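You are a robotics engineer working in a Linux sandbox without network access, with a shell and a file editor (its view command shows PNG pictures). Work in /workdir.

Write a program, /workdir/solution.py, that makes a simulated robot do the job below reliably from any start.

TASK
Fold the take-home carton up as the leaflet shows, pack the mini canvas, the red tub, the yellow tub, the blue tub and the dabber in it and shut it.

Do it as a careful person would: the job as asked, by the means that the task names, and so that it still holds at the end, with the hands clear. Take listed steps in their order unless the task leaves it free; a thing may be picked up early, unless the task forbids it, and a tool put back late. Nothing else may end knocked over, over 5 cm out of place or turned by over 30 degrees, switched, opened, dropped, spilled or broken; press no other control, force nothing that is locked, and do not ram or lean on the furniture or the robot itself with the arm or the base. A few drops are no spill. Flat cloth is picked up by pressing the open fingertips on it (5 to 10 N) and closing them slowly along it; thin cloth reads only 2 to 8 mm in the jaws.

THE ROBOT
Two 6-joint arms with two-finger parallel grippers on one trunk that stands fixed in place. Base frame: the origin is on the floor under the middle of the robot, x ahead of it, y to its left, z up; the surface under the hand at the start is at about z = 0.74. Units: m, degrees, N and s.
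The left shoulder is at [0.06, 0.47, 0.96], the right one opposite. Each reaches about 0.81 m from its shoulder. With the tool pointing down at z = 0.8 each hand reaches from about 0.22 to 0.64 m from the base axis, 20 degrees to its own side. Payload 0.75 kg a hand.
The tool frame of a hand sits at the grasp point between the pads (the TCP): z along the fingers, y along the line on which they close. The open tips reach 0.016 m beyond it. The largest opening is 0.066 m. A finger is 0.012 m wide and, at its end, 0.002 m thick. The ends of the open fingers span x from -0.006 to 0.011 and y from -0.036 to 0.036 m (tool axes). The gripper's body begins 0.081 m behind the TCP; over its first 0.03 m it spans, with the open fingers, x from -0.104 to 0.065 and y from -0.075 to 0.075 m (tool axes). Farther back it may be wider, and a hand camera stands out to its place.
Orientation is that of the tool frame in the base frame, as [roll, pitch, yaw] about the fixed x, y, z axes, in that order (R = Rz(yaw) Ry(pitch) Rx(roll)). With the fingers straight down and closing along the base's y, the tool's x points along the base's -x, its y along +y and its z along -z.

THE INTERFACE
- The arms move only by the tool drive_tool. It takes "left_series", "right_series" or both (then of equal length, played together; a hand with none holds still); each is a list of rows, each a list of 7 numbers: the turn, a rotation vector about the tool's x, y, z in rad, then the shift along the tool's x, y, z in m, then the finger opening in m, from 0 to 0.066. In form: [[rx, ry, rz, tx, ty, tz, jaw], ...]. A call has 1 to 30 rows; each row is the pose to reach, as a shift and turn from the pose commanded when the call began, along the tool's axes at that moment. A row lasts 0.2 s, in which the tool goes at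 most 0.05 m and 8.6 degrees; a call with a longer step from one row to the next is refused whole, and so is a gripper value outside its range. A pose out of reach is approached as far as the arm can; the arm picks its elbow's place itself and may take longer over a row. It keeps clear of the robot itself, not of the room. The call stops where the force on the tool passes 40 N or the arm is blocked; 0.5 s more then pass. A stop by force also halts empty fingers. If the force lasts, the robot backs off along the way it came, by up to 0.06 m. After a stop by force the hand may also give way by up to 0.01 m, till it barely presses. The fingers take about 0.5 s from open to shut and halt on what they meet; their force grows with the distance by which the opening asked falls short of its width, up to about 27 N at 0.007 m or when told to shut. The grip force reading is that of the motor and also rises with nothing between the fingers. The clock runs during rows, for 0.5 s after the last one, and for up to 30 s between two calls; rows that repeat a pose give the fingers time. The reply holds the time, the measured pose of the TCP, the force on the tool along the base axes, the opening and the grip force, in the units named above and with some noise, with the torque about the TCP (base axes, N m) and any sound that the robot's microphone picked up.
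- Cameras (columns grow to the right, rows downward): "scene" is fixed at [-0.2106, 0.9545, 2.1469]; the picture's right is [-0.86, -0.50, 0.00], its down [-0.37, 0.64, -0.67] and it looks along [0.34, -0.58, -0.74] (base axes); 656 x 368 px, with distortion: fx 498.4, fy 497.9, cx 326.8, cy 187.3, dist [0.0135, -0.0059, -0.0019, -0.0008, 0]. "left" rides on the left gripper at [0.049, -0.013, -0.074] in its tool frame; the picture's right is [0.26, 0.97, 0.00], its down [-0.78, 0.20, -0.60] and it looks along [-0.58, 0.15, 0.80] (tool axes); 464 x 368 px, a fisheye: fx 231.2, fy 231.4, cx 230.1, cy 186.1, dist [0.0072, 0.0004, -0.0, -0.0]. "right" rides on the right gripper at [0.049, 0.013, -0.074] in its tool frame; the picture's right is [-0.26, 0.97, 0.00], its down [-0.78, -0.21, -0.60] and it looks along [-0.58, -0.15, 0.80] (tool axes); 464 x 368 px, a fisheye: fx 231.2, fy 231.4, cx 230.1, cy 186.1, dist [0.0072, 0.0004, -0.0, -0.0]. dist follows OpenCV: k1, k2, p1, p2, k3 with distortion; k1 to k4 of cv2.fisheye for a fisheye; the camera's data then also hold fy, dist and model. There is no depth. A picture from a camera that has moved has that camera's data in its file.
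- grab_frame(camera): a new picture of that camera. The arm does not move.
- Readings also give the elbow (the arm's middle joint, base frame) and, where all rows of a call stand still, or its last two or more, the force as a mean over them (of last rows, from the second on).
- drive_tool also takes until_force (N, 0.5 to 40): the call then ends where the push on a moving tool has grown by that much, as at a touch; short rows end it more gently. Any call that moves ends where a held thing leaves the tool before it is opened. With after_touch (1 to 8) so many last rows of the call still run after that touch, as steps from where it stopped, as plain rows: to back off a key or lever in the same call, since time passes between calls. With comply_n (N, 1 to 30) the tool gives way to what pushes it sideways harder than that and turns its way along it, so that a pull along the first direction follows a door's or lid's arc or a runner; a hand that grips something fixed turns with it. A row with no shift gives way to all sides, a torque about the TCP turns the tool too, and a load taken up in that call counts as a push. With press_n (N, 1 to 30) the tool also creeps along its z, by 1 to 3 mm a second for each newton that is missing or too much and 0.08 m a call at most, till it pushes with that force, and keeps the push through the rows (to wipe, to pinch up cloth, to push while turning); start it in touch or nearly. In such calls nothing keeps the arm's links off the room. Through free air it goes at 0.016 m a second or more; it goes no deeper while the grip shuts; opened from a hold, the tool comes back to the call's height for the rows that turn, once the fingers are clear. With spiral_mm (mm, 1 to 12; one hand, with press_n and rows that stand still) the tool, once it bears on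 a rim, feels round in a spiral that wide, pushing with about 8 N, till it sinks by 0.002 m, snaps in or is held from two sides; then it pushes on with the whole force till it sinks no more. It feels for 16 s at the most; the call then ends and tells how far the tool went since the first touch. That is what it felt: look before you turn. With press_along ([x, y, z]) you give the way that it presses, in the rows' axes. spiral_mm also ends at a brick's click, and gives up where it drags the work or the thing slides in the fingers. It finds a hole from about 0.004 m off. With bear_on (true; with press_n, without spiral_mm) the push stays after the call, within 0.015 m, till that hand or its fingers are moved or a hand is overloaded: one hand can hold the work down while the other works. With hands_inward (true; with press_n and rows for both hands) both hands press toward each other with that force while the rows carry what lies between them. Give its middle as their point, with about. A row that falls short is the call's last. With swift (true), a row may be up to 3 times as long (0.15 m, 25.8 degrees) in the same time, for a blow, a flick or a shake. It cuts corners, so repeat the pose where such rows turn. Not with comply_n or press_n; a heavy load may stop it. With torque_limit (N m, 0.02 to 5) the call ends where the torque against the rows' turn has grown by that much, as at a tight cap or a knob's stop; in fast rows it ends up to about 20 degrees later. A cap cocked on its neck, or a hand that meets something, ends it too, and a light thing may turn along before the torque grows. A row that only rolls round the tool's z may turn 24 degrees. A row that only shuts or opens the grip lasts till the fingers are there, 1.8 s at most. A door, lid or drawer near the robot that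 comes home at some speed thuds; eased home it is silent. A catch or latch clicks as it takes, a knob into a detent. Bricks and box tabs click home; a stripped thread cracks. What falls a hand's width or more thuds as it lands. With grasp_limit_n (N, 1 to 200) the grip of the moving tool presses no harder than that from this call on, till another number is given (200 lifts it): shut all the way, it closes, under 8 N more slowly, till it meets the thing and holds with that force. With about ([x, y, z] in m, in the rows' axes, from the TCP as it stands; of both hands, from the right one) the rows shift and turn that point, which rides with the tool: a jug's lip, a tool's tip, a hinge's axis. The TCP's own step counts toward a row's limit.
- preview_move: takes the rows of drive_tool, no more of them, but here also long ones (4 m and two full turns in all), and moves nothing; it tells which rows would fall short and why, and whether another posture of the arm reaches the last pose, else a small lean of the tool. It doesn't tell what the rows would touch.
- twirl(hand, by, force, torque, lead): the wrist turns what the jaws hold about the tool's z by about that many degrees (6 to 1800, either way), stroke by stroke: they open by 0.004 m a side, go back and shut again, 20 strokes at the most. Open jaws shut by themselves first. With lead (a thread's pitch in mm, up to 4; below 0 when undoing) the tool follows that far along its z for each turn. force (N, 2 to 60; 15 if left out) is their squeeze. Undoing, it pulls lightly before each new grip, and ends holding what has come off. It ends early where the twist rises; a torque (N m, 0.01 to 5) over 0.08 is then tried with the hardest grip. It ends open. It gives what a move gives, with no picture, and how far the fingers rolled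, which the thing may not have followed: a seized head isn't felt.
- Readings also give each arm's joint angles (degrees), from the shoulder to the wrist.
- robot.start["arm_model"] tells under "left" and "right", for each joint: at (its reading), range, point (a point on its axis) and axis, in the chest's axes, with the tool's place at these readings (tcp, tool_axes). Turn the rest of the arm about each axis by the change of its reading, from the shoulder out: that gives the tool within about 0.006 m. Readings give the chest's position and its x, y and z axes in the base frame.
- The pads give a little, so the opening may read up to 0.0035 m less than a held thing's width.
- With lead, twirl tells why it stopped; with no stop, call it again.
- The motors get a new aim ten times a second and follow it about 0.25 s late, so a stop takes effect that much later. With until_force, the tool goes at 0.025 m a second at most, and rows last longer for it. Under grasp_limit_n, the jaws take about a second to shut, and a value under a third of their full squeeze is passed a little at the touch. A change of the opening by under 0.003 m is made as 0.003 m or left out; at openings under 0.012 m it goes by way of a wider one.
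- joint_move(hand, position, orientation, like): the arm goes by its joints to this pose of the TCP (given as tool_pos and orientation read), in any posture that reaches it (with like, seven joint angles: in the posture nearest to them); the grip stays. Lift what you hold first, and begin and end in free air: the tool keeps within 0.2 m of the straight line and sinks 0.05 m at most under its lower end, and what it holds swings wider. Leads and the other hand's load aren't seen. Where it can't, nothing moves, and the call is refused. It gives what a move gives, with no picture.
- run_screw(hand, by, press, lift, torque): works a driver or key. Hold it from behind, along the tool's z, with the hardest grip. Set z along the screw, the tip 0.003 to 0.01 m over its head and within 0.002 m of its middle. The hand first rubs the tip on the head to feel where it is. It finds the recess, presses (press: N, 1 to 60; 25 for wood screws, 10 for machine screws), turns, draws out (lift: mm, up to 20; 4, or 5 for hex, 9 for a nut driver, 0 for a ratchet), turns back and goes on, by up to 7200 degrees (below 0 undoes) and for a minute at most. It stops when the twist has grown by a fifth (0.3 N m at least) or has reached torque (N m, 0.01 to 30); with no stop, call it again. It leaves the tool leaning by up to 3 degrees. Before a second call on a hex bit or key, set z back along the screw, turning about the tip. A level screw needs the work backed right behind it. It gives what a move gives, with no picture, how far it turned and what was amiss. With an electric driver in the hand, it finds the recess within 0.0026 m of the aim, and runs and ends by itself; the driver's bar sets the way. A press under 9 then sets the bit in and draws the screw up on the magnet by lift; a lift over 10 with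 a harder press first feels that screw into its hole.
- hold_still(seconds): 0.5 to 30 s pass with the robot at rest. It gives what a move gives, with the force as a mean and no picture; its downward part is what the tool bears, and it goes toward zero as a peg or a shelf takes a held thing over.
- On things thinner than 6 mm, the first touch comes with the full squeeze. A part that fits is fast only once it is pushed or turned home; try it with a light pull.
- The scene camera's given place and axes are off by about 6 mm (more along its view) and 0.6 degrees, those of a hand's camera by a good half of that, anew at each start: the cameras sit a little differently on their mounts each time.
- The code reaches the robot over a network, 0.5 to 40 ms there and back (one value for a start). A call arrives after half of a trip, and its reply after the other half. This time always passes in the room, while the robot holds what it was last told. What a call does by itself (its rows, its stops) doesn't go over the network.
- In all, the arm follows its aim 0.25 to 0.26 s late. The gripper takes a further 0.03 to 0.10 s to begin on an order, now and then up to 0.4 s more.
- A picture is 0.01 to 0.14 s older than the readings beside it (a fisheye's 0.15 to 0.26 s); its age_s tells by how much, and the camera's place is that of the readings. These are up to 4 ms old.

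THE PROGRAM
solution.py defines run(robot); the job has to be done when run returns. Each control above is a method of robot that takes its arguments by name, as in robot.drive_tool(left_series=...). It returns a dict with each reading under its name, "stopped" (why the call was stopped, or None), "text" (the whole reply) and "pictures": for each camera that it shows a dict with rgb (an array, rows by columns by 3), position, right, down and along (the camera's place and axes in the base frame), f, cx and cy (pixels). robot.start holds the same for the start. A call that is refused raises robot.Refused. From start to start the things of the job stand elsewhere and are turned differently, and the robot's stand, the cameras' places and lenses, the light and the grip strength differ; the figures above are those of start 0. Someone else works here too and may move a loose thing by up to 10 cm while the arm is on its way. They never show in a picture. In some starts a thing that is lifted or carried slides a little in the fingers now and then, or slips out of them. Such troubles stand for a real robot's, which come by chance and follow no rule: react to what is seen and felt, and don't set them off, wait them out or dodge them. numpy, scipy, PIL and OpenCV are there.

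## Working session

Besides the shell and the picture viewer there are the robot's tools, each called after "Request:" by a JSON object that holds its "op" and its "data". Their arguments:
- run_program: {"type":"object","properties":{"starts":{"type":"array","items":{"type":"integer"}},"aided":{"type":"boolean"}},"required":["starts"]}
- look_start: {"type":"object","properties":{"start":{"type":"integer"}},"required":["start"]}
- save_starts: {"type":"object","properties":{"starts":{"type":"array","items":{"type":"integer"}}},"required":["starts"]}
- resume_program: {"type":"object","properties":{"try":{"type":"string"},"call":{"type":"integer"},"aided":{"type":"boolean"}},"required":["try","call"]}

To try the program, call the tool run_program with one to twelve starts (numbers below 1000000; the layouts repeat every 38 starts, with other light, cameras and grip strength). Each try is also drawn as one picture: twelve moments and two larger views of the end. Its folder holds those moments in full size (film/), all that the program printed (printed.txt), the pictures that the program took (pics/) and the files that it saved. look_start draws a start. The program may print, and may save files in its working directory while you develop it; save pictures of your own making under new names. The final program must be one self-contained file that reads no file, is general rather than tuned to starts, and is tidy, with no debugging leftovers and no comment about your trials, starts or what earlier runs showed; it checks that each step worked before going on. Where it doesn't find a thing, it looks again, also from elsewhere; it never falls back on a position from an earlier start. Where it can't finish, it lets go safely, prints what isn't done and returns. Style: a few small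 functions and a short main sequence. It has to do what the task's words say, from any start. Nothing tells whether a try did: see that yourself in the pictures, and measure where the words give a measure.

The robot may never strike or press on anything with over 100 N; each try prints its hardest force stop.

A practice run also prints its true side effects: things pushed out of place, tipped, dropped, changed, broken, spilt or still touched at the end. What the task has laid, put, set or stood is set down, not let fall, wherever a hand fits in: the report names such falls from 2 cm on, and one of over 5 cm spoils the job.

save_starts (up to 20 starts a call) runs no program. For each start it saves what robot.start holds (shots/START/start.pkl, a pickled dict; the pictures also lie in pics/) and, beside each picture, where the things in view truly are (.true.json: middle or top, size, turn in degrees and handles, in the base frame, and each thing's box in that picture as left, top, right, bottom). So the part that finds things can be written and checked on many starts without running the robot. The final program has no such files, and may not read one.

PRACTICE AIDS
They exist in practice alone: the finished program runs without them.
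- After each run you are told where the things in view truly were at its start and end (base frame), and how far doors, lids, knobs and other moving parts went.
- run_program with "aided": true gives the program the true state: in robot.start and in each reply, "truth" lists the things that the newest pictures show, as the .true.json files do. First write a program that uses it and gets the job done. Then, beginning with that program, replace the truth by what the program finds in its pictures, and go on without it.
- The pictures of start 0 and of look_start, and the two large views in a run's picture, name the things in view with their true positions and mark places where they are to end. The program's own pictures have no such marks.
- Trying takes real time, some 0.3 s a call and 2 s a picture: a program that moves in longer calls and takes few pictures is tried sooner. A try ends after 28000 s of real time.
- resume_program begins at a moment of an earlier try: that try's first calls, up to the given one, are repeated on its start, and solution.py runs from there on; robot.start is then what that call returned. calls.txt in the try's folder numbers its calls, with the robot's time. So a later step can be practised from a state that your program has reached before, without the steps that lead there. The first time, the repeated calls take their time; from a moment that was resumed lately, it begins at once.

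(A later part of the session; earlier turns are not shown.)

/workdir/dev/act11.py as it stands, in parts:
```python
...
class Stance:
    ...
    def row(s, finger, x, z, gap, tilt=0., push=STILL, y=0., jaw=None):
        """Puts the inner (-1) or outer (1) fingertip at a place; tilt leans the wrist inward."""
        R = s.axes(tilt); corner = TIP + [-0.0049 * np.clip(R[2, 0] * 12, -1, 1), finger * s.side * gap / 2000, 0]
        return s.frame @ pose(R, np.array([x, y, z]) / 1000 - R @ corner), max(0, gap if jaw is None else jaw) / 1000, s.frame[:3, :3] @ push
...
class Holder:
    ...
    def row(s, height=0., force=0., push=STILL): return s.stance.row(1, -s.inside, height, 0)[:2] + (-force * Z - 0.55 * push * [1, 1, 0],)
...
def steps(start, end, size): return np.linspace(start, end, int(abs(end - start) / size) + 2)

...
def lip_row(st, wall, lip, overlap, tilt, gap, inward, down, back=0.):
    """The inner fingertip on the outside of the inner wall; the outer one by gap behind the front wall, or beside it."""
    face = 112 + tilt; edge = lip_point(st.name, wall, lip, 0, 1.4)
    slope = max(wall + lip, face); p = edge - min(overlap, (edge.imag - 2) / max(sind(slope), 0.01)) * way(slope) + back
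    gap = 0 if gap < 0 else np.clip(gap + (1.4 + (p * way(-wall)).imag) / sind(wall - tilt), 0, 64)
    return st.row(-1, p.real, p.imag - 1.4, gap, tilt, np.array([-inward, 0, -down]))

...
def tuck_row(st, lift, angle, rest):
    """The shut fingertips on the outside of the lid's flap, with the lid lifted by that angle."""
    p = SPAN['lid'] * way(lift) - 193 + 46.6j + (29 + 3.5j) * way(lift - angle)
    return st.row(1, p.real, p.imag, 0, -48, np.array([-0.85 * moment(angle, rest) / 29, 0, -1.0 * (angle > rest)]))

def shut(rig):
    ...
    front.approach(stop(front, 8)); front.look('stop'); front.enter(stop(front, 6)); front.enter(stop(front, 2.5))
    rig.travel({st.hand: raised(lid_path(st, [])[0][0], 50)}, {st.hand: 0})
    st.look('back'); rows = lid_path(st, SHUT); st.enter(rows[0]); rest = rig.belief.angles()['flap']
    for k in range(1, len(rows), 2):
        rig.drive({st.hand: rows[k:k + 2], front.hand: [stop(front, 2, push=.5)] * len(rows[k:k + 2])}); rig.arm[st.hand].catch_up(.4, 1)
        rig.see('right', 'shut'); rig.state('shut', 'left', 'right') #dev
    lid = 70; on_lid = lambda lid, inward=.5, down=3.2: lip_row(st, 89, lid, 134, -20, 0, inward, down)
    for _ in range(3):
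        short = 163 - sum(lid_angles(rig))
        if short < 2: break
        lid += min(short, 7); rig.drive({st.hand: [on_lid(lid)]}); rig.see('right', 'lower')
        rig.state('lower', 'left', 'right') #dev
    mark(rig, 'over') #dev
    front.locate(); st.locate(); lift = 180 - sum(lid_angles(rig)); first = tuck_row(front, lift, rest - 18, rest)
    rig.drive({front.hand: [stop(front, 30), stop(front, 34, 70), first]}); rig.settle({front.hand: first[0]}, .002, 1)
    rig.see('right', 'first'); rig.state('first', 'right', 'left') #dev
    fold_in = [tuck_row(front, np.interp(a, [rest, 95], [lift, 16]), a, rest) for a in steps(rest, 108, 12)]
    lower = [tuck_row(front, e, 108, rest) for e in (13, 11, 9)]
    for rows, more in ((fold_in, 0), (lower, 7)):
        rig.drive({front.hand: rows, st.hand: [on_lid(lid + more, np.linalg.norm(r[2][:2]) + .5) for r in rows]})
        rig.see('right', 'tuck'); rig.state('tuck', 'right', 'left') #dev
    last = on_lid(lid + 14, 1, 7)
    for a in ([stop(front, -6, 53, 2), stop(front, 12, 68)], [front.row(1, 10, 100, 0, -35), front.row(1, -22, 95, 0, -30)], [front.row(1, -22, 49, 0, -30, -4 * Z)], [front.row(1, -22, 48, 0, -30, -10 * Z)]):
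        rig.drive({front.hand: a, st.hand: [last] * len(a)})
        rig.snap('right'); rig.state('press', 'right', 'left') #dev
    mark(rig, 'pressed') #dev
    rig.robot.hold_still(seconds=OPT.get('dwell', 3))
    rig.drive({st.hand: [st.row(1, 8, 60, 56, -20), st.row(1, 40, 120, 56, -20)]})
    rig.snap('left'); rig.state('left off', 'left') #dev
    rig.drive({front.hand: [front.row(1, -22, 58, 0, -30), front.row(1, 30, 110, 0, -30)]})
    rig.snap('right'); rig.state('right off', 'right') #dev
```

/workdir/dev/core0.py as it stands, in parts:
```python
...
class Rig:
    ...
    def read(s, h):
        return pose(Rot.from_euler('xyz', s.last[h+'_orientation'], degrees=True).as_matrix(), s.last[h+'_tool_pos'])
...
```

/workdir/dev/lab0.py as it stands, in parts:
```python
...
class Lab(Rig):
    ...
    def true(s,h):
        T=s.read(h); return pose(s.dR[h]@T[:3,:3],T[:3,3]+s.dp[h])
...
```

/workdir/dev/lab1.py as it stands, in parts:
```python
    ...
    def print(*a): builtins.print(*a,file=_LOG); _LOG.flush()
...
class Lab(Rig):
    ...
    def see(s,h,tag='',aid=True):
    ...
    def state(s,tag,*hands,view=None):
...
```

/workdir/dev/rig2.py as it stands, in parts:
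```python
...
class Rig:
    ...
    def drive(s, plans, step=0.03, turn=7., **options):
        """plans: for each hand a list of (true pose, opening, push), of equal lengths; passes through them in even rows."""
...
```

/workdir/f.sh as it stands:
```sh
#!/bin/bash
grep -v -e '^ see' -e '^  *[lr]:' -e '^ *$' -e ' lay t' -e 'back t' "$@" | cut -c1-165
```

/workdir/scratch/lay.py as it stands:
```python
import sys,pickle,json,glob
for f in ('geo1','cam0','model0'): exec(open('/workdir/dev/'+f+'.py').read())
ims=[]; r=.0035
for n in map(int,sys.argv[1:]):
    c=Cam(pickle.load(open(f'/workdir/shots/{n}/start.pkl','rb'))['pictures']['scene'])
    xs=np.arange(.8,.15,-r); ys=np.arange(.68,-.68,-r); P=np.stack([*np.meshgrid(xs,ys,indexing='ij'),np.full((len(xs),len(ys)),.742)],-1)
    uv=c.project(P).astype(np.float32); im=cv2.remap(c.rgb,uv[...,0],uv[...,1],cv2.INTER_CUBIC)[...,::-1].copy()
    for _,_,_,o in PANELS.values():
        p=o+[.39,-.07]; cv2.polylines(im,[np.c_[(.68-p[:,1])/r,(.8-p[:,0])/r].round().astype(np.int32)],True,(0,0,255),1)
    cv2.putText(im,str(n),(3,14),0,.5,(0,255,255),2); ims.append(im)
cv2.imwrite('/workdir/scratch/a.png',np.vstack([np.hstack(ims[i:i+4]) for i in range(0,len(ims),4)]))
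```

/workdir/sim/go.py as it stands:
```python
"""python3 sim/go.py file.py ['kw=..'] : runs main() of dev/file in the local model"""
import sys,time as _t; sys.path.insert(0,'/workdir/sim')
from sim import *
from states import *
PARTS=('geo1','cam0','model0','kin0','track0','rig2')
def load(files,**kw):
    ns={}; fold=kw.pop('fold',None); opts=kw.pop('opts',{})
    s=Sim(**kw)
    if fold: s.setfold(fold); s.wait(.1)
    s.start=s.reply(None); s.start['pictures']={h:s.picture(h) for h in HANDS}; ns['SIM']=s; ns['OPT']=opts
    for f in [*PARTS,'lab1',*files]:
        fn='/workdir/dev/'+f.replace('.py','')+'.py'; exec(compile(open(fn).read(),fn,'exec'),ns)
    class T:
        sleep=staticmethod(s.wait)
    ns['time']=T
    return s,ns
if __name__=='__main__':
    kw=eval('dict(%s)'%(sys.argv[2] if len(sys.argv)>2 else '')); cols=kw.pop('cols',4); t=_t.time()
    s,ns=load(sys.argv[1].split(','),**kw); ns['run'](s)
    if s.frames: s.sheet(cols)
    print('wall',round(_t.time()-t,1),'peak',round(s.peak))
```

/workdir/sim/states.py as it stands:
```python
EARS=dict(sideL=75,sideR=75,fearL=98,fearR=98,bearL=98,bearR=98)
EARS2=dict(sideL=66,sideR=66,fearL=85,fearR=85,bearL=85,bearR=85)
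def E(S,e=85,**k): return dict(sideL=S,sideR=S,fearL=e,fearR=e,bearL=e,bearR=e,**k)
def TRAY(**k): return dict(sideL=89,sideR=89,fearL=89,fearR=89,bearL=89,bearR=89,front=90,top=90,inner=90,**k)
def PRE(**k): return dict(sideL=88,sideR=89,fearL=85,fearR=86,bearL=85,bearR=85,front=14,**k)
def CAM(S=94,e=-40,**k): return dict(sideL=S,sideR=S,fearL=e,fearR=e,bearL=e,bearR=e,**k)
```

View /workdir/scratch/a.png

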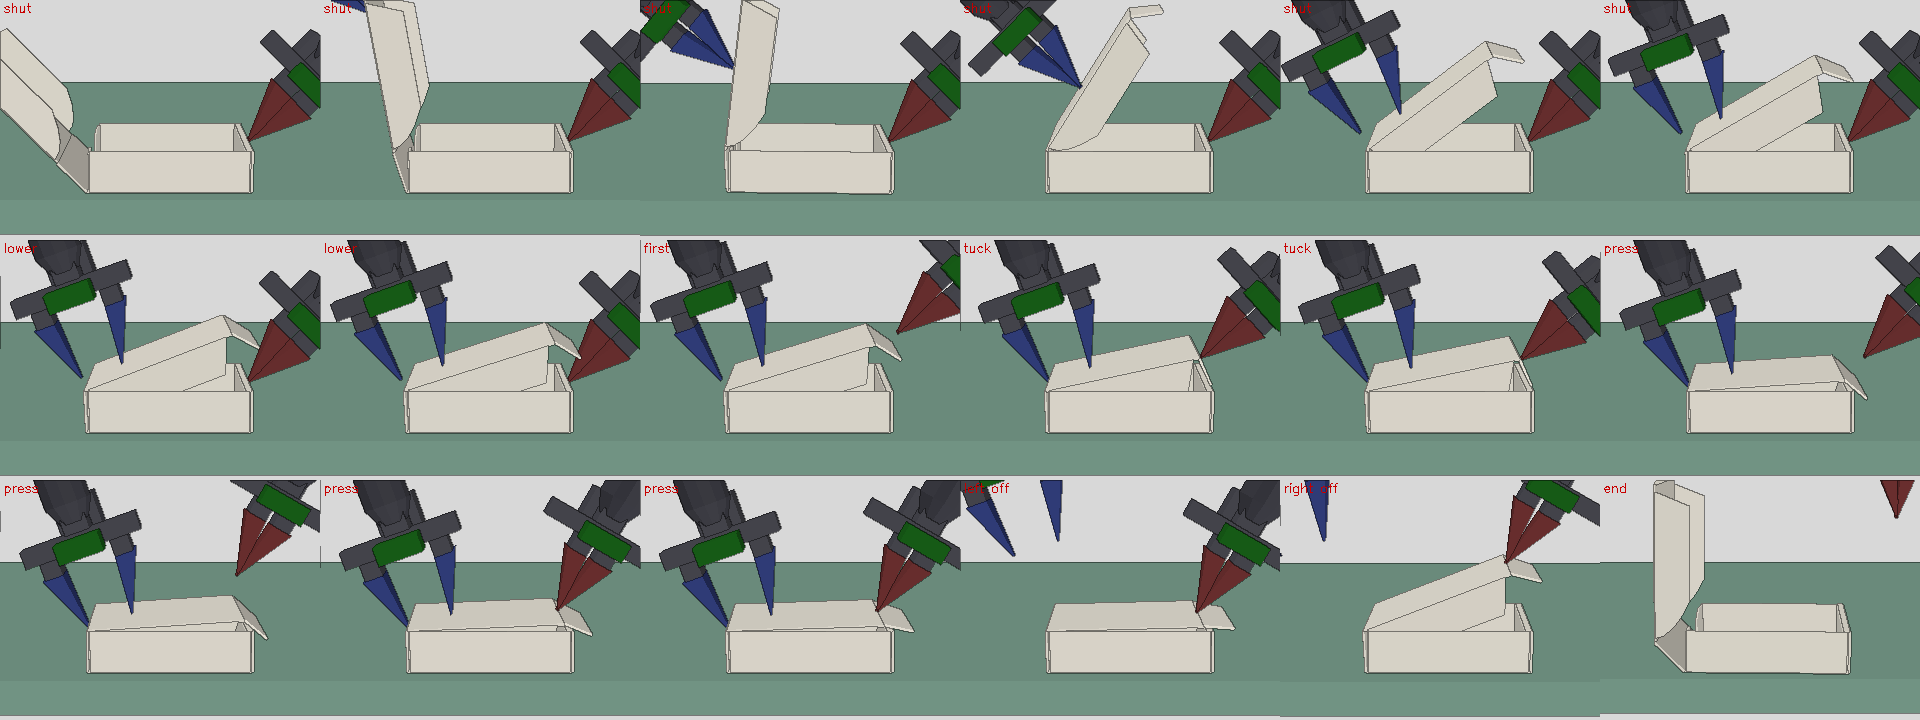

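```bash
cd /workdir; python3 - <<'E'
s=open('dev/act11.py').read()
a=s.index("    fold_in = [tuck_row");b=s.index("    for a in ([stop(front, -6")
s=s[:a]+'''    def behind(row, off):
        return lip_row(st, 89, lid - 13 * off, 134, -20 - 14 * off, 0, np.linalg.norm(row[2][:2]) + .5, 3.2 * max(0, 1 - 2 * off))
    angles = steps(rest, 112, 10); rows = [tuck_row(front, np.interp(a, [rest, 95], [lift, 18]), a, rest) for a in angles]
    rig.drive({front.hand: rows, st.hand: [behind(r, np.clip((a - rest - 5) / 25, 0, 1)) for r, a in zip(rows, angles)]})
    rig.see('right', 'tuck'); rig.state('tuck', 'right', 'left') #dev
    rows = [tuck_row(front, e, 94 + e, rest) for e in (16, 14, 12, 10, 9)]
    rig.drive({front.hand: rows, st.hand: [behind(r, 1) for r in rows]})
    rig.see('right', 'tuck'); rig.state('tuck', 'right', 'left') #dev
    last = on_lid(lid + 10, 1, 5)
    rig.drive({front.hand: [rows[-1]] * 2, st.hand: [on_lid(lid + 4, 4, 2), on_lid(lid + 10, 4, 5)]})
'''+s[b:]
s=s.replace("(29 + 3.5j)","(28 + 3.5j)").replace("short = 163 - sum","short = 161 - sum")
s=s.replace("rig.drive({front.hand: [front.row(1, -22, 58, 0, -30), front.row(1, 30, 110, 0, -30)]})","rig.drive({front.hand: [front.row(1, -22, 52, 0, -30), front.row(1, -20, 65, 0, -30), front.row(1, 30, 110, 0, -30)]})")
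open('dev/act11.py','w').write(s)
E
python3 sim/go.py act11,k1 "C=(.385,-.082,0),off=1,edge=.26,cols=6,mu_f=.7,mu_c=.45,fold=dict(TRAY(),bearL=88,bearR=88,wingL=85,wingR=89,flap=51,back=45),opts=dict(log=1,view=dict(az=180,el=10,width=.3,at=(0,0,70)))" | grep -v '^ see' | cut -c1-200 | tail -28
```

```text
       l:m>lid[0,0,-3] r:m>front[0,1,0] 
#25 lower t=18.3 | l [-2 77 52] e[-0 -0 0] F[-4 5 8] gap 52.5/1 | hold 8 | lid=73 | [0.387, -0.085, 0.741] 0 0
       l:m>lid[0,0,-3] r:m>front[0,1,0] wingL>bearL[0,0,0] 
== mark 25 over
#28 first t=20.9 | r [-1 -103 107] e[2 2 2] F[6 5 -7] gap 0.0/17 | hold 10 | | [0.387, -0.085, 0.741] 0 0
        
#30 tuck t=23.1 | r [-1 -78 79] e[-2 2 1] F[-6 -10  8] gap 0.0/17 | hold 7 | flap=98 | [0.386, -0.084, 0.741] 0 0
       l:p>back[0,-4,-1] r:m>flap[0,4,-2] wingL>bearL[0,1,0] 
#32 tuck t=24.8 | r [-1 -85 52] e[-0 4 2] F[-0 -4 6] gap 0.0/17 | hold 7 | lid=80 flap=94 | [0.388, -0.083, 0.741] 0 0
       l:p>back[0,-3,0] r:m>flap[0,3,-1] wingL>bearL[0,1,0] 
#35 press t=27.0 | r [ 1 -112  71] e[1 -1 0] F[6 6 -9] gap 0.0/17 | hold 14 | | [0.387, -0.083, 0.741] 0 0
       l:p>back[0,-1,-1] inner>flap[0,3,1] wingL>bearL[0,1,-1] wingR>bearR[0,1,0] 
#37 press t=28.3 | r [-1 -77 98] e[-1 0 -0] F[-5 -5 6] gap 0.0/17 | hold 14 | | [0.387, -0.083, 0.741] 0 0
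       l:p>back[0,-1,0] inner>flap[0,3,1] wingL>bearL[0,1,-1] wingR>bearR[0,1,0] 
#39 press t=29.2 | r [-2 -82 46] e[-3 -3 -6] F[0 -1 6] gap 0.0/17 | hold 7 | lid=91 flap=88 | [0.386, -0.081, 0.741] 0 0
       inner>flap[0,3,1] inner>fearL[0,-1,0] inner>fearR[0,-1,0] lid>bearL[-1,0,-2] lid>bearR[1,0,-2] wingL>bearL[0,2,-1] wingR>bearR[0,2,-1] 
#41 press t=29.9 | r [-2 -82 46] e[-3 -3 -5] F[-1 -2 13] gap 0.0/17 | hold 7 | | [0.386, -0.081, 0.741] 0 0
       r:p>lid[1,2,-6] r:m>lid[1,2,-6] base>inner[0,2,-1] inner>flap[0,4,13] inner>fearL[0,-2,1] inner>fearR[0,-2,1] lid>bearL[0,0,-2] lid>bearR[0,0,-1] wingL>bearL[0,3,-1] wingR>bearR[0,2,-1] 
== mark 41 pressed
#44 left off t=34.4 | l [2 109 132] e[2 3 -1] F[5 -7 -5] gap 56.0/0 | | [0.387, -0.081, 0.741] 0 0
       r:p>inner[0,0,-2] r:m>lid[1,4,-13] inner>flap[0,4,13] inner>fearL[0,-1,0] inner>fearR[0,-1,0] wingL>bearL[0,4,-1] wingR>bearR[0,4,-1] 
#46 right off t=35.9 | r [ 0 -132 113] e[0 -1 -0] F[6 6 -8] gap 0.0/17 | | [0.387, -0.081, 0.741] 0 0
       inner>flap[0,3,0] inner>fearL[0,-1,0] inner>fearR[0,-1,0] wingL>bearL[0,1,0] wingR>bearR[0,1,0] 
== mark 46 shut
#50 end t=40.4 | l [-61 412 174] e[-0 1 -0] F[7 -5 -7] gap 56.0/0 | | [0.387, -0.081, 0.741] 0 0
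       inner>flap[0,3,0] inner>fearL[0,-1,0] inner>fearR[0,-1,0] wingL>bearL[0,1,0] wingR>bearR[0,1,0] 
== mark 50 end
wall 24.2 peak 18
```

```bash
cd /workdir; for s in 1 9 10 15; do echo "######## $s"; ./f.sh runs/032_start$s/log.txt | grep -E 'TIP|SCOOP|DONE|UPSET|!!|laid|eared|slid|carried|Error|rolled|rocked' | cut -c1-150 | head -42; done
```

```text
######## 1
#18 slid to [0.4 -0.09] t=14.3 | l [113 152 51] e[-1 2 -6] F[-0 1 -4] gap 0.0/20 | | [0.415, -0.088, 0.742] 2.0 0
TIP sideR lean 0 F4.5 sh0.2 g3.0 [4: 3.7 g3.6] [20: 18.4 g3.4] [36: 2.7 g0.1] -> 6.7 [0.422, -0.096, 0.742] 4.0
#49 slid to [0.4 -0.09] t=44.4 | l [115 157 57] e[2 2 2] F[-2 1 -5] gap 0.0/19 | sideR=7 | [0.41, -0.089, 0.742] 1.0 0
SCOOP sideR lean 16 F8 g4.0 5.4 6.7 -> 44.2 [0.408, -0.096] -1.0
   !! 79 stopped in row 2 (left hand): the force on the tool passed its limit at 40 N ; 
UPSET sideR stopped in row 2 (left hand): the force on the tool passed its limit at 40 N (the readings are from after the stop); the commanded pose is
#90 carried to [0.4 -0.09] t=89.3 | r [108 29 77] e[-1 1 -1] F[0 1 -5] gap 30.1/0 | sideR=74 fearR=-1 bearR=-1 | [0.403, -0.092, 0.742] -1.0 0
#118 laid t=114.2 | r [109 -51 68] e[-5 1 -3] F[-9 -6 1] gap 0.3/0 | sideR=95 fearR=-44 bearR=-43 | [0.406, -0.092, 0.741] -3.0 0
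DONE sideR 116.0
#132 rocked t=134.3 | r [91 -55 73] e[-0 -2 -2] F[2 -0 -5] gap 30.4/0 | sideL=13 | [0.401, -0.092, 0.742] -2.0 0
SCOOP sideL lean 0 F6 g3.8 3.6 13.3 -> 44.2 [0.408, -0.099] -1.0
#173 laid t=179.4 | r [-118 -55  66] e[1 -1 -0] F[6 5 -2] gap 0.0/12 | sideL=94 fearL=-38 bearL=-37 | [0.415, -0.102, 0.741] 0.0 0
DONE sideL 181.1
#189 eared t=198.2 | r [84 -112  60] e[-3 -0 -3] F[4 1 -4] gap 50.9/0 | sideR=87 fearR=82 | [0.416, -0.105, 0.741] -3.0 0
DONE fearR 200.0
#203 eared t=216.8 | r [-93 -114  67] e[-1 -2 1] F[6 5 -2] gap 50.6/0 | sideL=84 fearL=80 | [0.416, -0.107, 0.741] -2.0 0
DONE fearL 218.8
   !! 210 left hand out of reach: row 3 (row 3: joint 2 at its end (1 is at the shoulder); short by 0.034 m and 4.0 degrees)
#219 eared t=236.7 | l [-61 116 120] e[-155  -1  55] F[9 -12 -2] gap 51.8/0 | sideR=79 fearR=66 | [0.416, -0.107, 0.743] -3.0 1
   !! 221 stopped in row 13 (right hand): the arm was blocked (hand on the other arm); 
UPSET bearR stopped in row 13 (right hand): the arm was blocked (hand on the other arm); the commanded pose is now the measured one
#232 carried to [0.4 -0.09] t=252.6 | r [-101  12  78] e[0 -1 2] F[1 1 -4] gap 30.1/0 | sideR=82 | [0.402, -0.089, 0.742] -1.0 0
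   !! 238 left hand out of reach: row 6 (row 6: joint 2 at its end (1 is at the shoulder); short by 0.042 m and 9.0 degrees)
#247 eared t=272.2 | l [25 181 106] e[-65 66 47] F[-1 0 -5] gap 50.2/0 | fearR=9 bearR=-39 | [0.403, -0.09, 0.741] 0.0 0
AssertionError: bearR
######## 9
#18 slid to [0.4 -0.09] t=15.9 | l [124 166 52] e[1 2 -4] F[-1 0 -5] gap 0.0/23 | | [0.39, -0.092, 0.742] -2.0 0
TIP sideR lean 0 F6.5 sh0.2 g4.5 [4: 3.5 g5.6] [20: 18.2 g5.1] [36: 28.0 g3.7] -> 6.6 [0.394, -0.096, 0.742] -1.0
SCOOP sideR lean 8 F8 g5.1 5.1 6.7 -> 47.2 [0.396, -0.104] -2.0
   !! 72 stopped in row 2 (left hand): the force on the tool passed its limit at 40 N ; 
UPSET sideR stopped in row 2 (left hand): the force on the tool passed its limit at 40 N (the readings are from after the stop); the commanded pose is
#83 carried to [0.4 -0.09] t=84.8 | r [111 26 67] e[-4 -3 -10] F[-9 -5 -0] gap 30.1/0 | sideR=72 fearR=-1 bearR=-1 | [0.4, -0.095, 0.742] 0.0 0
UPSET sideR stopped in row 10 (left hand): the force on the tool passed its limit at 40 N (the readings are from after the stop); the commanded pose i
DONE sideR 112.5
SCOOP sideL lean 0 F5 g1.8 1.4 20.3 -> 42.6 [0.389, -0.103] -2.0
#159 laid t=158.4 | r [-115 -56  68] e[2 -1 0] F[5 6 -4] gap 0.0/0 | sideL=95 fearL=-42 bearL=-41 | [0.396, -0.107, 0.741] -2.0 0
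DONE sideL 160.2
#174 eared t=176.7 | r [131 -119  54] e[-2 -3 -2] F[6 6 -4] gap 50.6/0 | fearR=5 | [0.39, -0.07, 0.741] -21.0 0
#183 carried to [0.4 -0.09] t=189.1 | l [-89 42 81] e[4 1 2] F[-0 -0 -5] gap 30.1/0 | sideL=92 | [0.407, -0.09, 0.742] 0.0 0
#196 eared t=203.6 | r [84 -110  50] e[-1 -3 -6] F[11 5 -4] gap 51.8/0 | sideR=84 fearR=81 | [0.406, -0.09, 0.741] -3.0 0
DONE fearR 205.5
#210 eared t=222.1 | r [-92 -115  68] e[-0 -1 2] F[5 6 -4] gap 51.2/0 | sideL=84 fearL=80 | [0.406, -0.089, 0.741] -1.0 0
DONE fearL 223.8
   !! 218 left hand out of reach: row 3 (row 3: joint 2 at its end (1 is at the shoulder); short by 0.016 m and 2.0 degrees)
#227 eared t=242.4 | l [-40 111 118] e[-135  -5  55] F[9 -11 -2] gap 51.5/0 | sideR=81 fearR=-3 bearR=-42 | [0.406, -0.09, 0.742] -2.0 0
#244 eared t=264.0 | l [-44 113 118] e[-135  -2  56] F[7 -11 -2] gap 51.5/0 | fearR=12 | [0.406, -0.091, 0.741] -1.0 0
#259 eared t=281.3 | l [-42 111 117] e[-134  -4  55] F[8 -13 -0] gap 50.9/0 | | [0.411, -0.089, 0.741] -1.0 0
AssertionError: bearR
######## 10
   !! 16 stopped in row 5 (left hand): the force on the tool passed its limit at 40 N ; 
UPSET sideR stopped in row 5 (left hand): the force on the tool passed its limit at 40 N (the readings are from after the stop); the commanded pose is
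   !! 26 stopped in row 4 (right hand): the force on the tool passed its limit at 44 N ; 
UPSET sideR stopped in row 4 (right hand): the force on the tool passed its limit at 44 N (the readings are from after the stop); the commanded pose i
#38 slid to [0.4 -0.09] t=28.8 | l [129 154 56] e[3 -2 1] F[-1 0 -5] gap 0.0/0 | | [0.393, -0.089, 0.742] 0.0 0
TIP sideR lean 0 F6.5 sh0.7 g3.7 [4: 5.0 g4.6] [20: 19.6 g5.5] [36: 31.0 g5.7] -> 7.9 [0.402, -0.095, 0.742] 3.0
SCOOP sideR lean 16 F7 g3.5 4.7 8.0 -> 43.5 [0.4, -0.102] 0.0
#108 laid t=98.5 | r [111 -52 67] e[-3 -4 -1] F[-9 -6 1] gap 0.0/26 | sideR=95 fearR=-45 bearR=-43 | [0.401, -0.103, 0.741] -3.0 0
DONE sideR 100.5
SCOOP sideL lean 0 F8 g5.0 3.4 5.2 -> 46.6 [0.405, -0.107] -1.0
#152 laid t=145.7 | r [-121 -55  75] e[1 -3 4] F[6 5 -3] gap 0.0/25 | sideL=94 fearL=-41 bearL=-41 | [0.413, -0.112, 0.741] -1.0 0
DONE sideL 147.6
#161 carried to [0.4 -0.09] t=157.3 | r [-89 23 82] e[-2 -0 3] F[-0 -0 -4] gap 30.1/0 | | [0.4, -0.09, 0.742] -1.0 0
#176 eared t=175.3 | r [119 -115  56] e[-2 -6 -0] F[7 7 -4] gap 50.6/0 | fearR=4 | [0.39, -0.07, 0.741] -15.0 0
#185 carried to [0.4 -0.09] t=186.9 | l [-90 38 79] e[1 -0 -1] F[-1 1 -5] gap 30.1/0 | sideL=91 | [0.404, -0.088, 0.742] 0.0 0
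#199 eared t=201.9 | r [77 -112  54] e[-5 -4 -1] F[8 5 -4] gap 51.4/0 | sideR=85 fearR=76 | [0.404, -0.091, 0.741] -2.0 0
DONE fearR 203.9
#215 eared t=221.8 | r [-96 -116  71] e[-2 -3 5] F[5 5 -3] gap 50.4/0 | sideL=82 fearL=80 | [0.403, -0.091, 0.741] -1.0 0
DONE fearL 223.7
   !! 222 left hand out of reach: row 3 (row 3: joint 2 at its end (1 is at the shoulder); short by 0.013 m and 2.0 degrees)
   !! 227 stopped in row 7 (right hand): the force on the tool passed its limit at 40 N ; 
UPSET bearR stopped in row 7 (right hand): the force on the tool passed its limit at 40 N (the readings are from after the stop); the commanded pose i
   !! 237 left hand out of reach: row 1 (row 1: the arm is stretched; short by 0.013 m and 1.0 degrees)
#246 eared t=256.6 | l [-34 156 119] e[-127  37  57] F[-1 -0 -4] gap 51.6/0 | sideR=82 fearR=6 | [0.411, -0.095, 0.741] -1.0 0
#262 eared t=276.1 | l [-40 160 158] e[-134  42  97] F[-0 -1 -4] gap 51.5/0 | fearR=10 bearR=-38 | [0.413, -0.096, 0.741] -1.0 0
AssertionError: bearR
######## 15
#18 slid to [0.4 -0.09] t=12.9 | l [120 157 58] e[3 -3 3] F[2 -1 -5] gap 0.0/19 | | [0.402, -0.092, 0.742] 0.0 0
TIP sideR lean 0 F6.5 sh0.2 g5.7 [4: -0.0 g0.1] -> 0.0 [0.405, -0.096, 0.742] 0.0
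TIP sideR lean 0 F6.5 sh0.2 g5.0 [4: 3.6 g4.4] [20: 18.2 g5.6] [36: 1.2 g0.0] -> 7.5 [0.409, -0.101, 0.742] 2.0
SCOOP sideR lean 16 F7 g4.6 5.4 7.5 -> 46.6 [0.409, -0.109] 0.0
#81 slid to [0.4 -0.09] t=74.4 | l [119 163 54] e[-2 2 -2] F[-1 -0 -4] gap 0.0/20 | sideR=45 | [0.398, -0.092, 0.742] -1.0 0
#110 laid t=101.6 | r [110 -48 70] e[-5 1 -1] F[-10 -7  2] gap 0.0/20 | sideR=95 fearR=-44 bearR=-42 | [0.4, -0.094, 0.741] -4.0 0
DONE sideR 103.3
#124 rocked t=120.6 | r [90 -56 75] e[-0 -1 -1] F[1 -0 -5] gap 30.2/0 | sideL=13 | [0.397, -0.093, 0.742] -3.0 0
SCOOP sideL lean 0 F6 g4.1 4.0 13.4 -> 45.8 [0.4, -0.099] -3.0
#167 laid t=164.1 | r [-119 -55  72] e[2 1 4] F[4 6 -3] gap 0.0/9 | sideL=92 fearL=-36 bearL=-35 | [0.413, -0.104, 0.741] -4.0 0
DONE sideL 165.8
#183 eared t=182.0 | r [121 -114  58] e[-4 -1 0] F[4 4 -5] gap 50.8/0 | fearR=5 | [0.408, -0.077, 0.741] -20.0 0
#192 carried to [0.4 -0.09] t=194.1 | l [-90 40 77] e[4 3 -1] F[0 0 -5] gap 30.2/0 | | [0.404, -0.086, 0.742] 0.0 0
#205 eared t=208.9 | r [85 -109  56] e[-0 -1 -1] F[5 2 -4] gap 51.6/0 | sideR=85 fearR=83 | [0.406, -0.089, 0.741] -2.0 0
DONE fearR 210.6
#219 eared t=226.5 | r [-94 -115  71] e[1 -2 4] F[6 5 -4] gap 51.0/0 | sideL=83 fearL=82 | [0.406, -0.09, 0.741] 0.0 0
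DONE fearL 228.2
   !! 226 left hand out of reach: row 3 (row 3: joint 2 at its end (1 is at the shoulder); short by 0.016 m and 2.0 degrees)
#235 eared t=245.0 | l [-37 115 122] e[-135  0  58] F[8 -12 -1] gap 51.6/0 | front=2 back=-2 sideR=78 fearR=64 | [0.406, -0.09, 0.744] 0.0 2
#251 eared t=263.4 | l [-42 112 121] e[-135  -4  59] F[9 -12 -1] gap 51.3/0 | back=0 sideR=82 | [0.408, -0.092, 0.741] -1.0 0
#266 eared t=281.4 | l [-44 112 121] e[-137  -4  59] F[9 -12 -1] gap 51.6/0 | | [0.41, -0.092, 0.741] -1.0 0
AssertionError: bearR
```

```bash
cd /workdir; for s in 1 8 10 15; do ./f.sh runs/032_start$s/log.txt | grep -E ' (over|one|two|laid) t' | head -10 | sed -e 's/e\[[^]]*\]//' | cut -c1-150; done; grep -h ' lay t' runs/03[01]_start*/log.txt | head -30 | sed -e 's/e\[[^]]*\]//' | cut -c1-150
```

```text
#78 over t=77.0 | r [64 -59 27]  F[11 2 3] gap 0.0/20 | sideR=137 fearR=-4 bearR=-4 | [0.412, -0.1, 0.741] -2.0 0
#104 over t=102.2 | r [61 -61 25]  F[0 -6 13] gap 0.0/0 | sideR=140 fearR=-10 bearR=-10 | [0.404, -0.094, 0.741] -1.0 0
#109 one t=105.9 | r [54 -61 12]  F[6 -4 29] gap 0.0/0 | sideR=162 fearR=-79 bearR=-79 | [0.404, -0.094, 0.741] -1.0 0
#113 two t=109.2 | r [54 -61 12]  F[7 2 26] gap 0.0/0 | | [0.403, -0.094, 0.741] -1.0 0
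#115 two t=110.0 | r [54 -61 12]  F[6 -4 30] gap 0.0/0 | | [0.403, -0.094, 0.741] -1.0 0
#118 laid t=114.2 | r [109 -51 68]  F[-9 -6 1] gap 0.3/0 | sideR=95 fearR=-44 bearR=-43 | [0.406, -0.092, 0.741] -3.0 0
#160 over t=168.3 | r [-67 -55 21]  F[-14 -8 13] gap 0.0/12 | sideL=141 fearL=-11 bearL=-11 | [0.409, -0.099, 0.741] 0.0 0
#163 one t=170.4 | r [-64 -55 17]  F[-17 -9 24] gap 0.0/13 | sideL=148 fearL=-31 bearL=-31 | [0.409, -0.099, 0.741] 0.0 0
#166 two t=173.1 | r [-59 -56 12]  F[-12 -5 22] gap 0.0/12 | sideL=160 fearL=-69 bearL=-66 | [0.411, -0.099, 0.741] -1.0 0
#170 two t=175.4 | r [-60 -56 11]  F[-16 -7 30] gap 0.0/12 | fearL=-73 | [0.412, -0.099, 0.741] -1.0 0
#68 over t=68.9 | r [65 -63 26]  F[9 1 4] gap 0.0/26 | sideR=136 fearR=-3 bearR=-3 | [0.411, -0.107, 0.741] -1.0 0
#74 one t=73.3 | r [58 -62 10]  F[8 -3 29] gap 0.0/26 | sideR=161 fearR=-79 bearR=-79 | [0.41, -0.107, 0.741] -1.0 0
#79 two t=77.4 | r [57 -62 11]  F[9 1 28] gap 0.0/26 | | [0.41, -0.106, 0.741] -2.0 0
#82 two t=78.9 | r [57 -62 11]  F[9 -2 29] gap 0.0/26 | | [0.41, -0.106, 0.741] -2.0 0
#137 over t=146.4 | r [-66 -55 23]  F[-13 -6 11] gap 0.0/27 | sideL=139 fearL=-9 | [0.407, -0.098, 0.741] 4.0 0
#140 one t=148.5 | r [-63 -55 18]  F[-13 -8 26] gap 0.0/26 | sideL=149 fearL=-33 | [0.408, -0.098, 0.741] 4.0 0
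#144 two t=151.8 | r [-60 -55 12]  F[-10 -4 24] gap 0.0/26 | sideL=160 fearL=-72 | [0.409, -0.097, 0.741] 4.0 0
#146 two t=152.6 | r [-59 -55 12]  F[-16 -7 31] gap 0.0/26 | | [0.409, -0.097, 0.741] 4.0 0
#149 laid t=156.7 | r [-116 -56  65]  F[5 4 -4] gap 0.0/25 | sideL=94 fearL=-39 | [0.412, -0.099, 0.741] 4.0 0
#235 over t=264.6 | r [-3 -187  38]  F[7 -4 -5] gap 0.0/23 | hold 22 | front=21 top=6 inner=5 | [0.419, -0.103, 0.741] 3.0 0
#89 over t=83.2 | r [66 -59 25]  F[9 2 4] gap 0.0/25 | sideL=5 sideR=136 fearR=-2 bearR=-2 | [0.401, -0.103, 0.741] 0.0 0
#95 one t=87.6 | r [54 -60 12]  F[8 -2 26] gap 0.0/25 | sideR=162 fearR=-79 bearR=-79 | [0.4, -0.104, 0.741] -1.0 0
#101 two t=92.2 | r [55 -60 12]  F[12 3 25] gap 0.0/26 | | [0.398, -0.104, 0.741] -1.0 0
#105 two t=94.4 | r [55 -60 12]  F[11 3 30] gap 0.0/25 | | [0.398, -0.104, 0.741] -1.0 0
#108 laid t=98.5 | r [111 -52 67]  F[-9 -6 1] gap 0.0/26 | sideR=95 fearR=-45 bearR=-43 | [0.401, -0.103, 0.741] -3.0 0
#137 over t=133.5 | r [-65 -56 22]  F[-12 -8 16] gap 0.0/26 | sideL=143 fearL=-15 bearL=-15 | [0.407, -0.109, 0.741] -1.0 0
#143 one t=137.8 | r [-58 -56 12]  F[-9 -2 28] gap 0.0/25 | sideL=161 fearL=-79 bearL=-79 | [0.408, -0.109, 0.741] -1.0 0
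#147 two t=141.0 | r [-59 -57 13]  F[-10 -3 26] gap 0.0/25 | fearL=-74 bearL=-66 | [0.411, -0.108, 0.741] -1.0 0
#149 two t=141.8 | r [-59 -57 13]  F[-10 -1 26] gap 0.0/25 | | [0.411, -0.108, 0.741] -1.0 0
#152 laid t=145.7 | r [-121 -55  75]  F[6 5 -3] gap 0.0/25 | sideL=94 fearL=-41 bearL=-41 | [0.413, -0.112, 0.741] -1.0 0
#94 over t=88.5 | r [64 -58 27]  F[9 2 3] gap 0.0/20 | sideR=136 fearR=-2 bearR=-2 | [0.398, -0.094, 0.741] -1.0 0
#99 one t=92.1 | r [55 -58 12]  F[8 -2 25] gap 0.0/20 | sideR=161 fearR=-78 bearR=-78 | [0.398, -0.095, 0.741] -1.0 0
#104 two t=96.1 | r [54 -58 12]  F[7 0 26] gap 0.0/19 | | [0.397, -0.095, 0.741] -1.0 0
#107 two t=97.6 | r [54 -58 12]  F[8 -2 31] gap 0.0/20 | | [0.397, -0.095, 0.741] -1.0 0
#110 laid t=101.6 | r [110 -48 70]  F[-10 -7  2] gap 0.0/20 | sideR=95 fearR=-44 bearR=-42 | [0.4, -0.094, 0.741] -4.0 0
#155 over t=154.2 | r [-67 -56 22]  F[-13 -7 13] gap 0.0/9 | sideL=140 fearL=-8 bearL=-8 | [0.402, -0.102, 0.741] -3.0 0
#158 one t=156.2 | r [-64 -56 18]  F[-17 -12 24] gap 0.0/9 | sideL=147 fearL=-27 bearL=-27 | [0.402, -0.102, 0.741] -3.0 0
#161 two t=158.7 | r [-62 -57 15]  F[-8 -4 23] gap 0.0/9 | sideL=155 fearL=-45 bearL=-45 | [0.411, -0.101, 0.741] -4.0 0
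#164 two t=160.3 | r [-61 -56 12]  F[-12 -5 27] gap 0.0/9 | sideL=160 fearL=-71 bearL=-66 | [0.411, -0.102, 0.741] -4.0 0
#167 laid t=164.1 | r [-119 -55  72]  F[4 6 -3] gap 0.0/9 | sideL=92 fearL=-36 bearL=-35 | [0.413, -0.104, 0.741] -4.0 0
```

View /workdir/scratch/a.png

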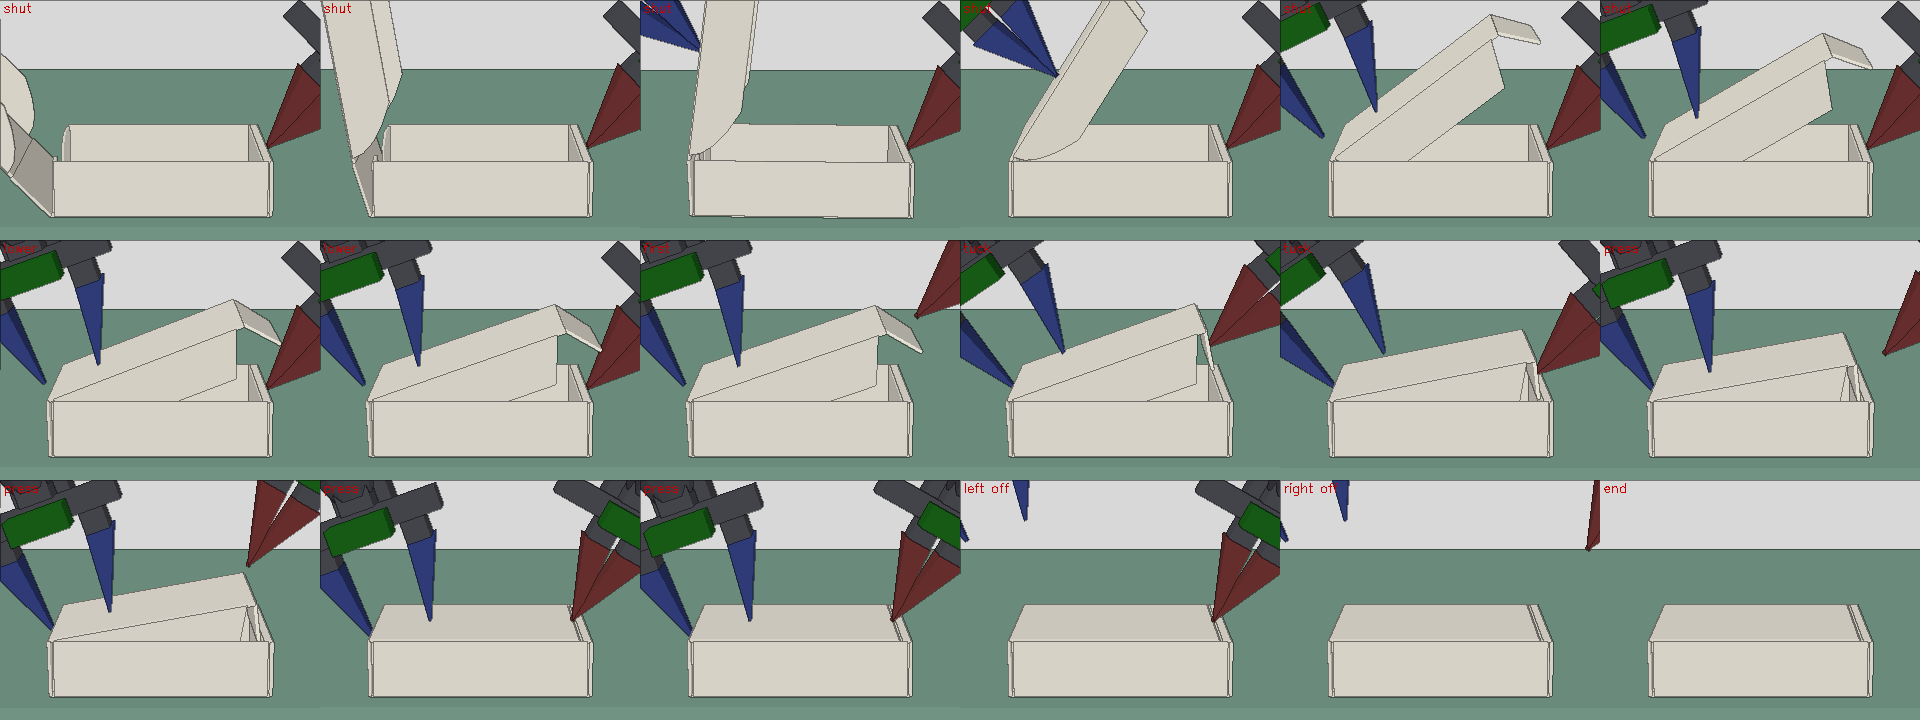

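```bash
cd /workdir; python3 scratch/lay.py $(seq 0 19); python3 - <<'E'
import json,glob
for n in range(20):
    T={}
    for f in glob.glob(f'/workdir/shots/{n}/pics/*.true.json'):
        for t in json.load(open(f))['things']: T[t['name']]=t
    print(n,*[f"{k.split()[0][:6]}({T[k]['centre'][0]:.3f},{T[k]['centre'][1]:.3f},{T[k]['yaw']:.0f})" for k in ('take-home carton','tub board','canvas board','mini canvas','dabber','red tub','blue tub') if k in T], [k for k in T if 'carton' not in k and k not in('tub board','canvas board','mini canvas','dabber','red tub','blue tub','yellow tub')])
print(T.get('tub board'),T.get('canvas board'))
E
```

```text
0 take-h(0.484,-0.184,19) mini(0.512,-0.541,-134) dabber(0.433,-0.458,-44) red(0.449,0.401,-155) blue(0.510,0.270,-75) []
1 take-h(0.439,-0.062,16) mini(0.466,-0.380,76) dabber(0.576,-0.412,166) red(0.318,0.373,-61) blue(0.443,0.444,19) []
2 take-h(0.442,-0.051,-16) mini(0.510,-0.366,70) dabber(0.617,-0.409,160) red(0.523,0.503,144) blue(0.438,0.387,-136) []
3 take-h(0.480,-0.109,-6) mini(0.686,-0.398,-26) dabber(0.632,-0.499,64) red(0.441,0.325,-79) blue(0.582,0.352,1) []
4 take-h(0.394,-0.141,-16) mini(0.539,-0.444,-99) dabber(0.426,-0.421,-9) red(0.461,0.340,54) blue(0.345,0.425,134) []
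5 take-h(0.474,-0.113,0) mini(0.420,-0.383,2) dabber(0.420,-0.498,92) red(0.386,0.467,177) blue(0.377,0.324,-103) []
6 take-h(0.449,-0.066,-17) mini(0.516,-0.457,175) dabber(0.531,-0.343,-95) red(0.500,0.515,167) blue(0.467,0.375,-113) []
7 take-h(0.465,-0.055,29) mini(0.420,-0.318,60) dabber(0.518,-0.379,150) red(0.566,0.543,127) blue(0.451,0.455,-153) []
8 take-h(0.376,-0.053,-5) mini(0.491,-0.358,94) dabber(0.606,-0.355,-176) red(0.341,0.435,-110) blue(0.476,0.386,-30) []
9 take-h(0.422,-0.070,35) mini(0.543,-0.386,-89) dabber(0.427,-0.383,1) red(0.356,0.432,-88) blue(0.500,0.437,-8) []
10 take-h(0.393,-0.104,13) mini(0.592,-0.386,-63) dabber(0.488,-0.434,27) red(0.482,0.366,-94) blue(0.625,0.357,-14) []
11 take-h(0.391,-0.121,0) mini(0.353,-0.409,57) dabber(0.446,-0.477,147) red(0.390,0.338,-98) blue(0.533,0.318,-18) []
12 take-h(0.402,-0.095,15) mini(0.394,-0.395,9) dabber(0.407,-0.509,99) red(0.346,0.372,-106) blue(0.484,0.333,-26) []
13 take-h(0.433,-0.133,15) mini(0.462,-0.443,-117) dabber(0.362,-0.386,-27) red(0.326,0.466,-173) blue(0.344,0.323,-93) []
14 take-h(0.345,-0.093,7) mini(0.345,-0.439,101) dabber(0.459,-0.423,-169) red(0.287,0.366,-84) blue(0.430,0.381,-4) []
15 take-h(0.418,-0.075,2) mini(0.511,-0.337,-70) dabber(0.401,-0.372,20) red(0.462,0.522,165) blue(0.426,0.383,-115) []
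16 take-h(0.495,-0.158,17) mini(0.442,-0.446,69) dabber(0.548,-0.492,159) red(0.410,0.275,-89) blue(0.554,0.279,-9) []
17 take-h(0.426,-0.073,-15) tub(0.448,0.439,132) mini(0.581,-0.421,-121) dabber(0.485,-0.358,-31) red(0.502,0.498,132) blue(0.395,0.402,-148) []
18 take-h(0.378,-0.072,6) mini(0.502,-0.435,-124) dabber(0.410,-0.366,-34) red(0.416,0.445,-112) blue(0.549,0.391,-32) []
19 take-h(0.436,-0.060,-1) mini(0.614,-0.393,-74) dabber(0.502,-0.420,16) red(0.341,0.364,-64) blue(0.471,0.427,16) []
None None
```

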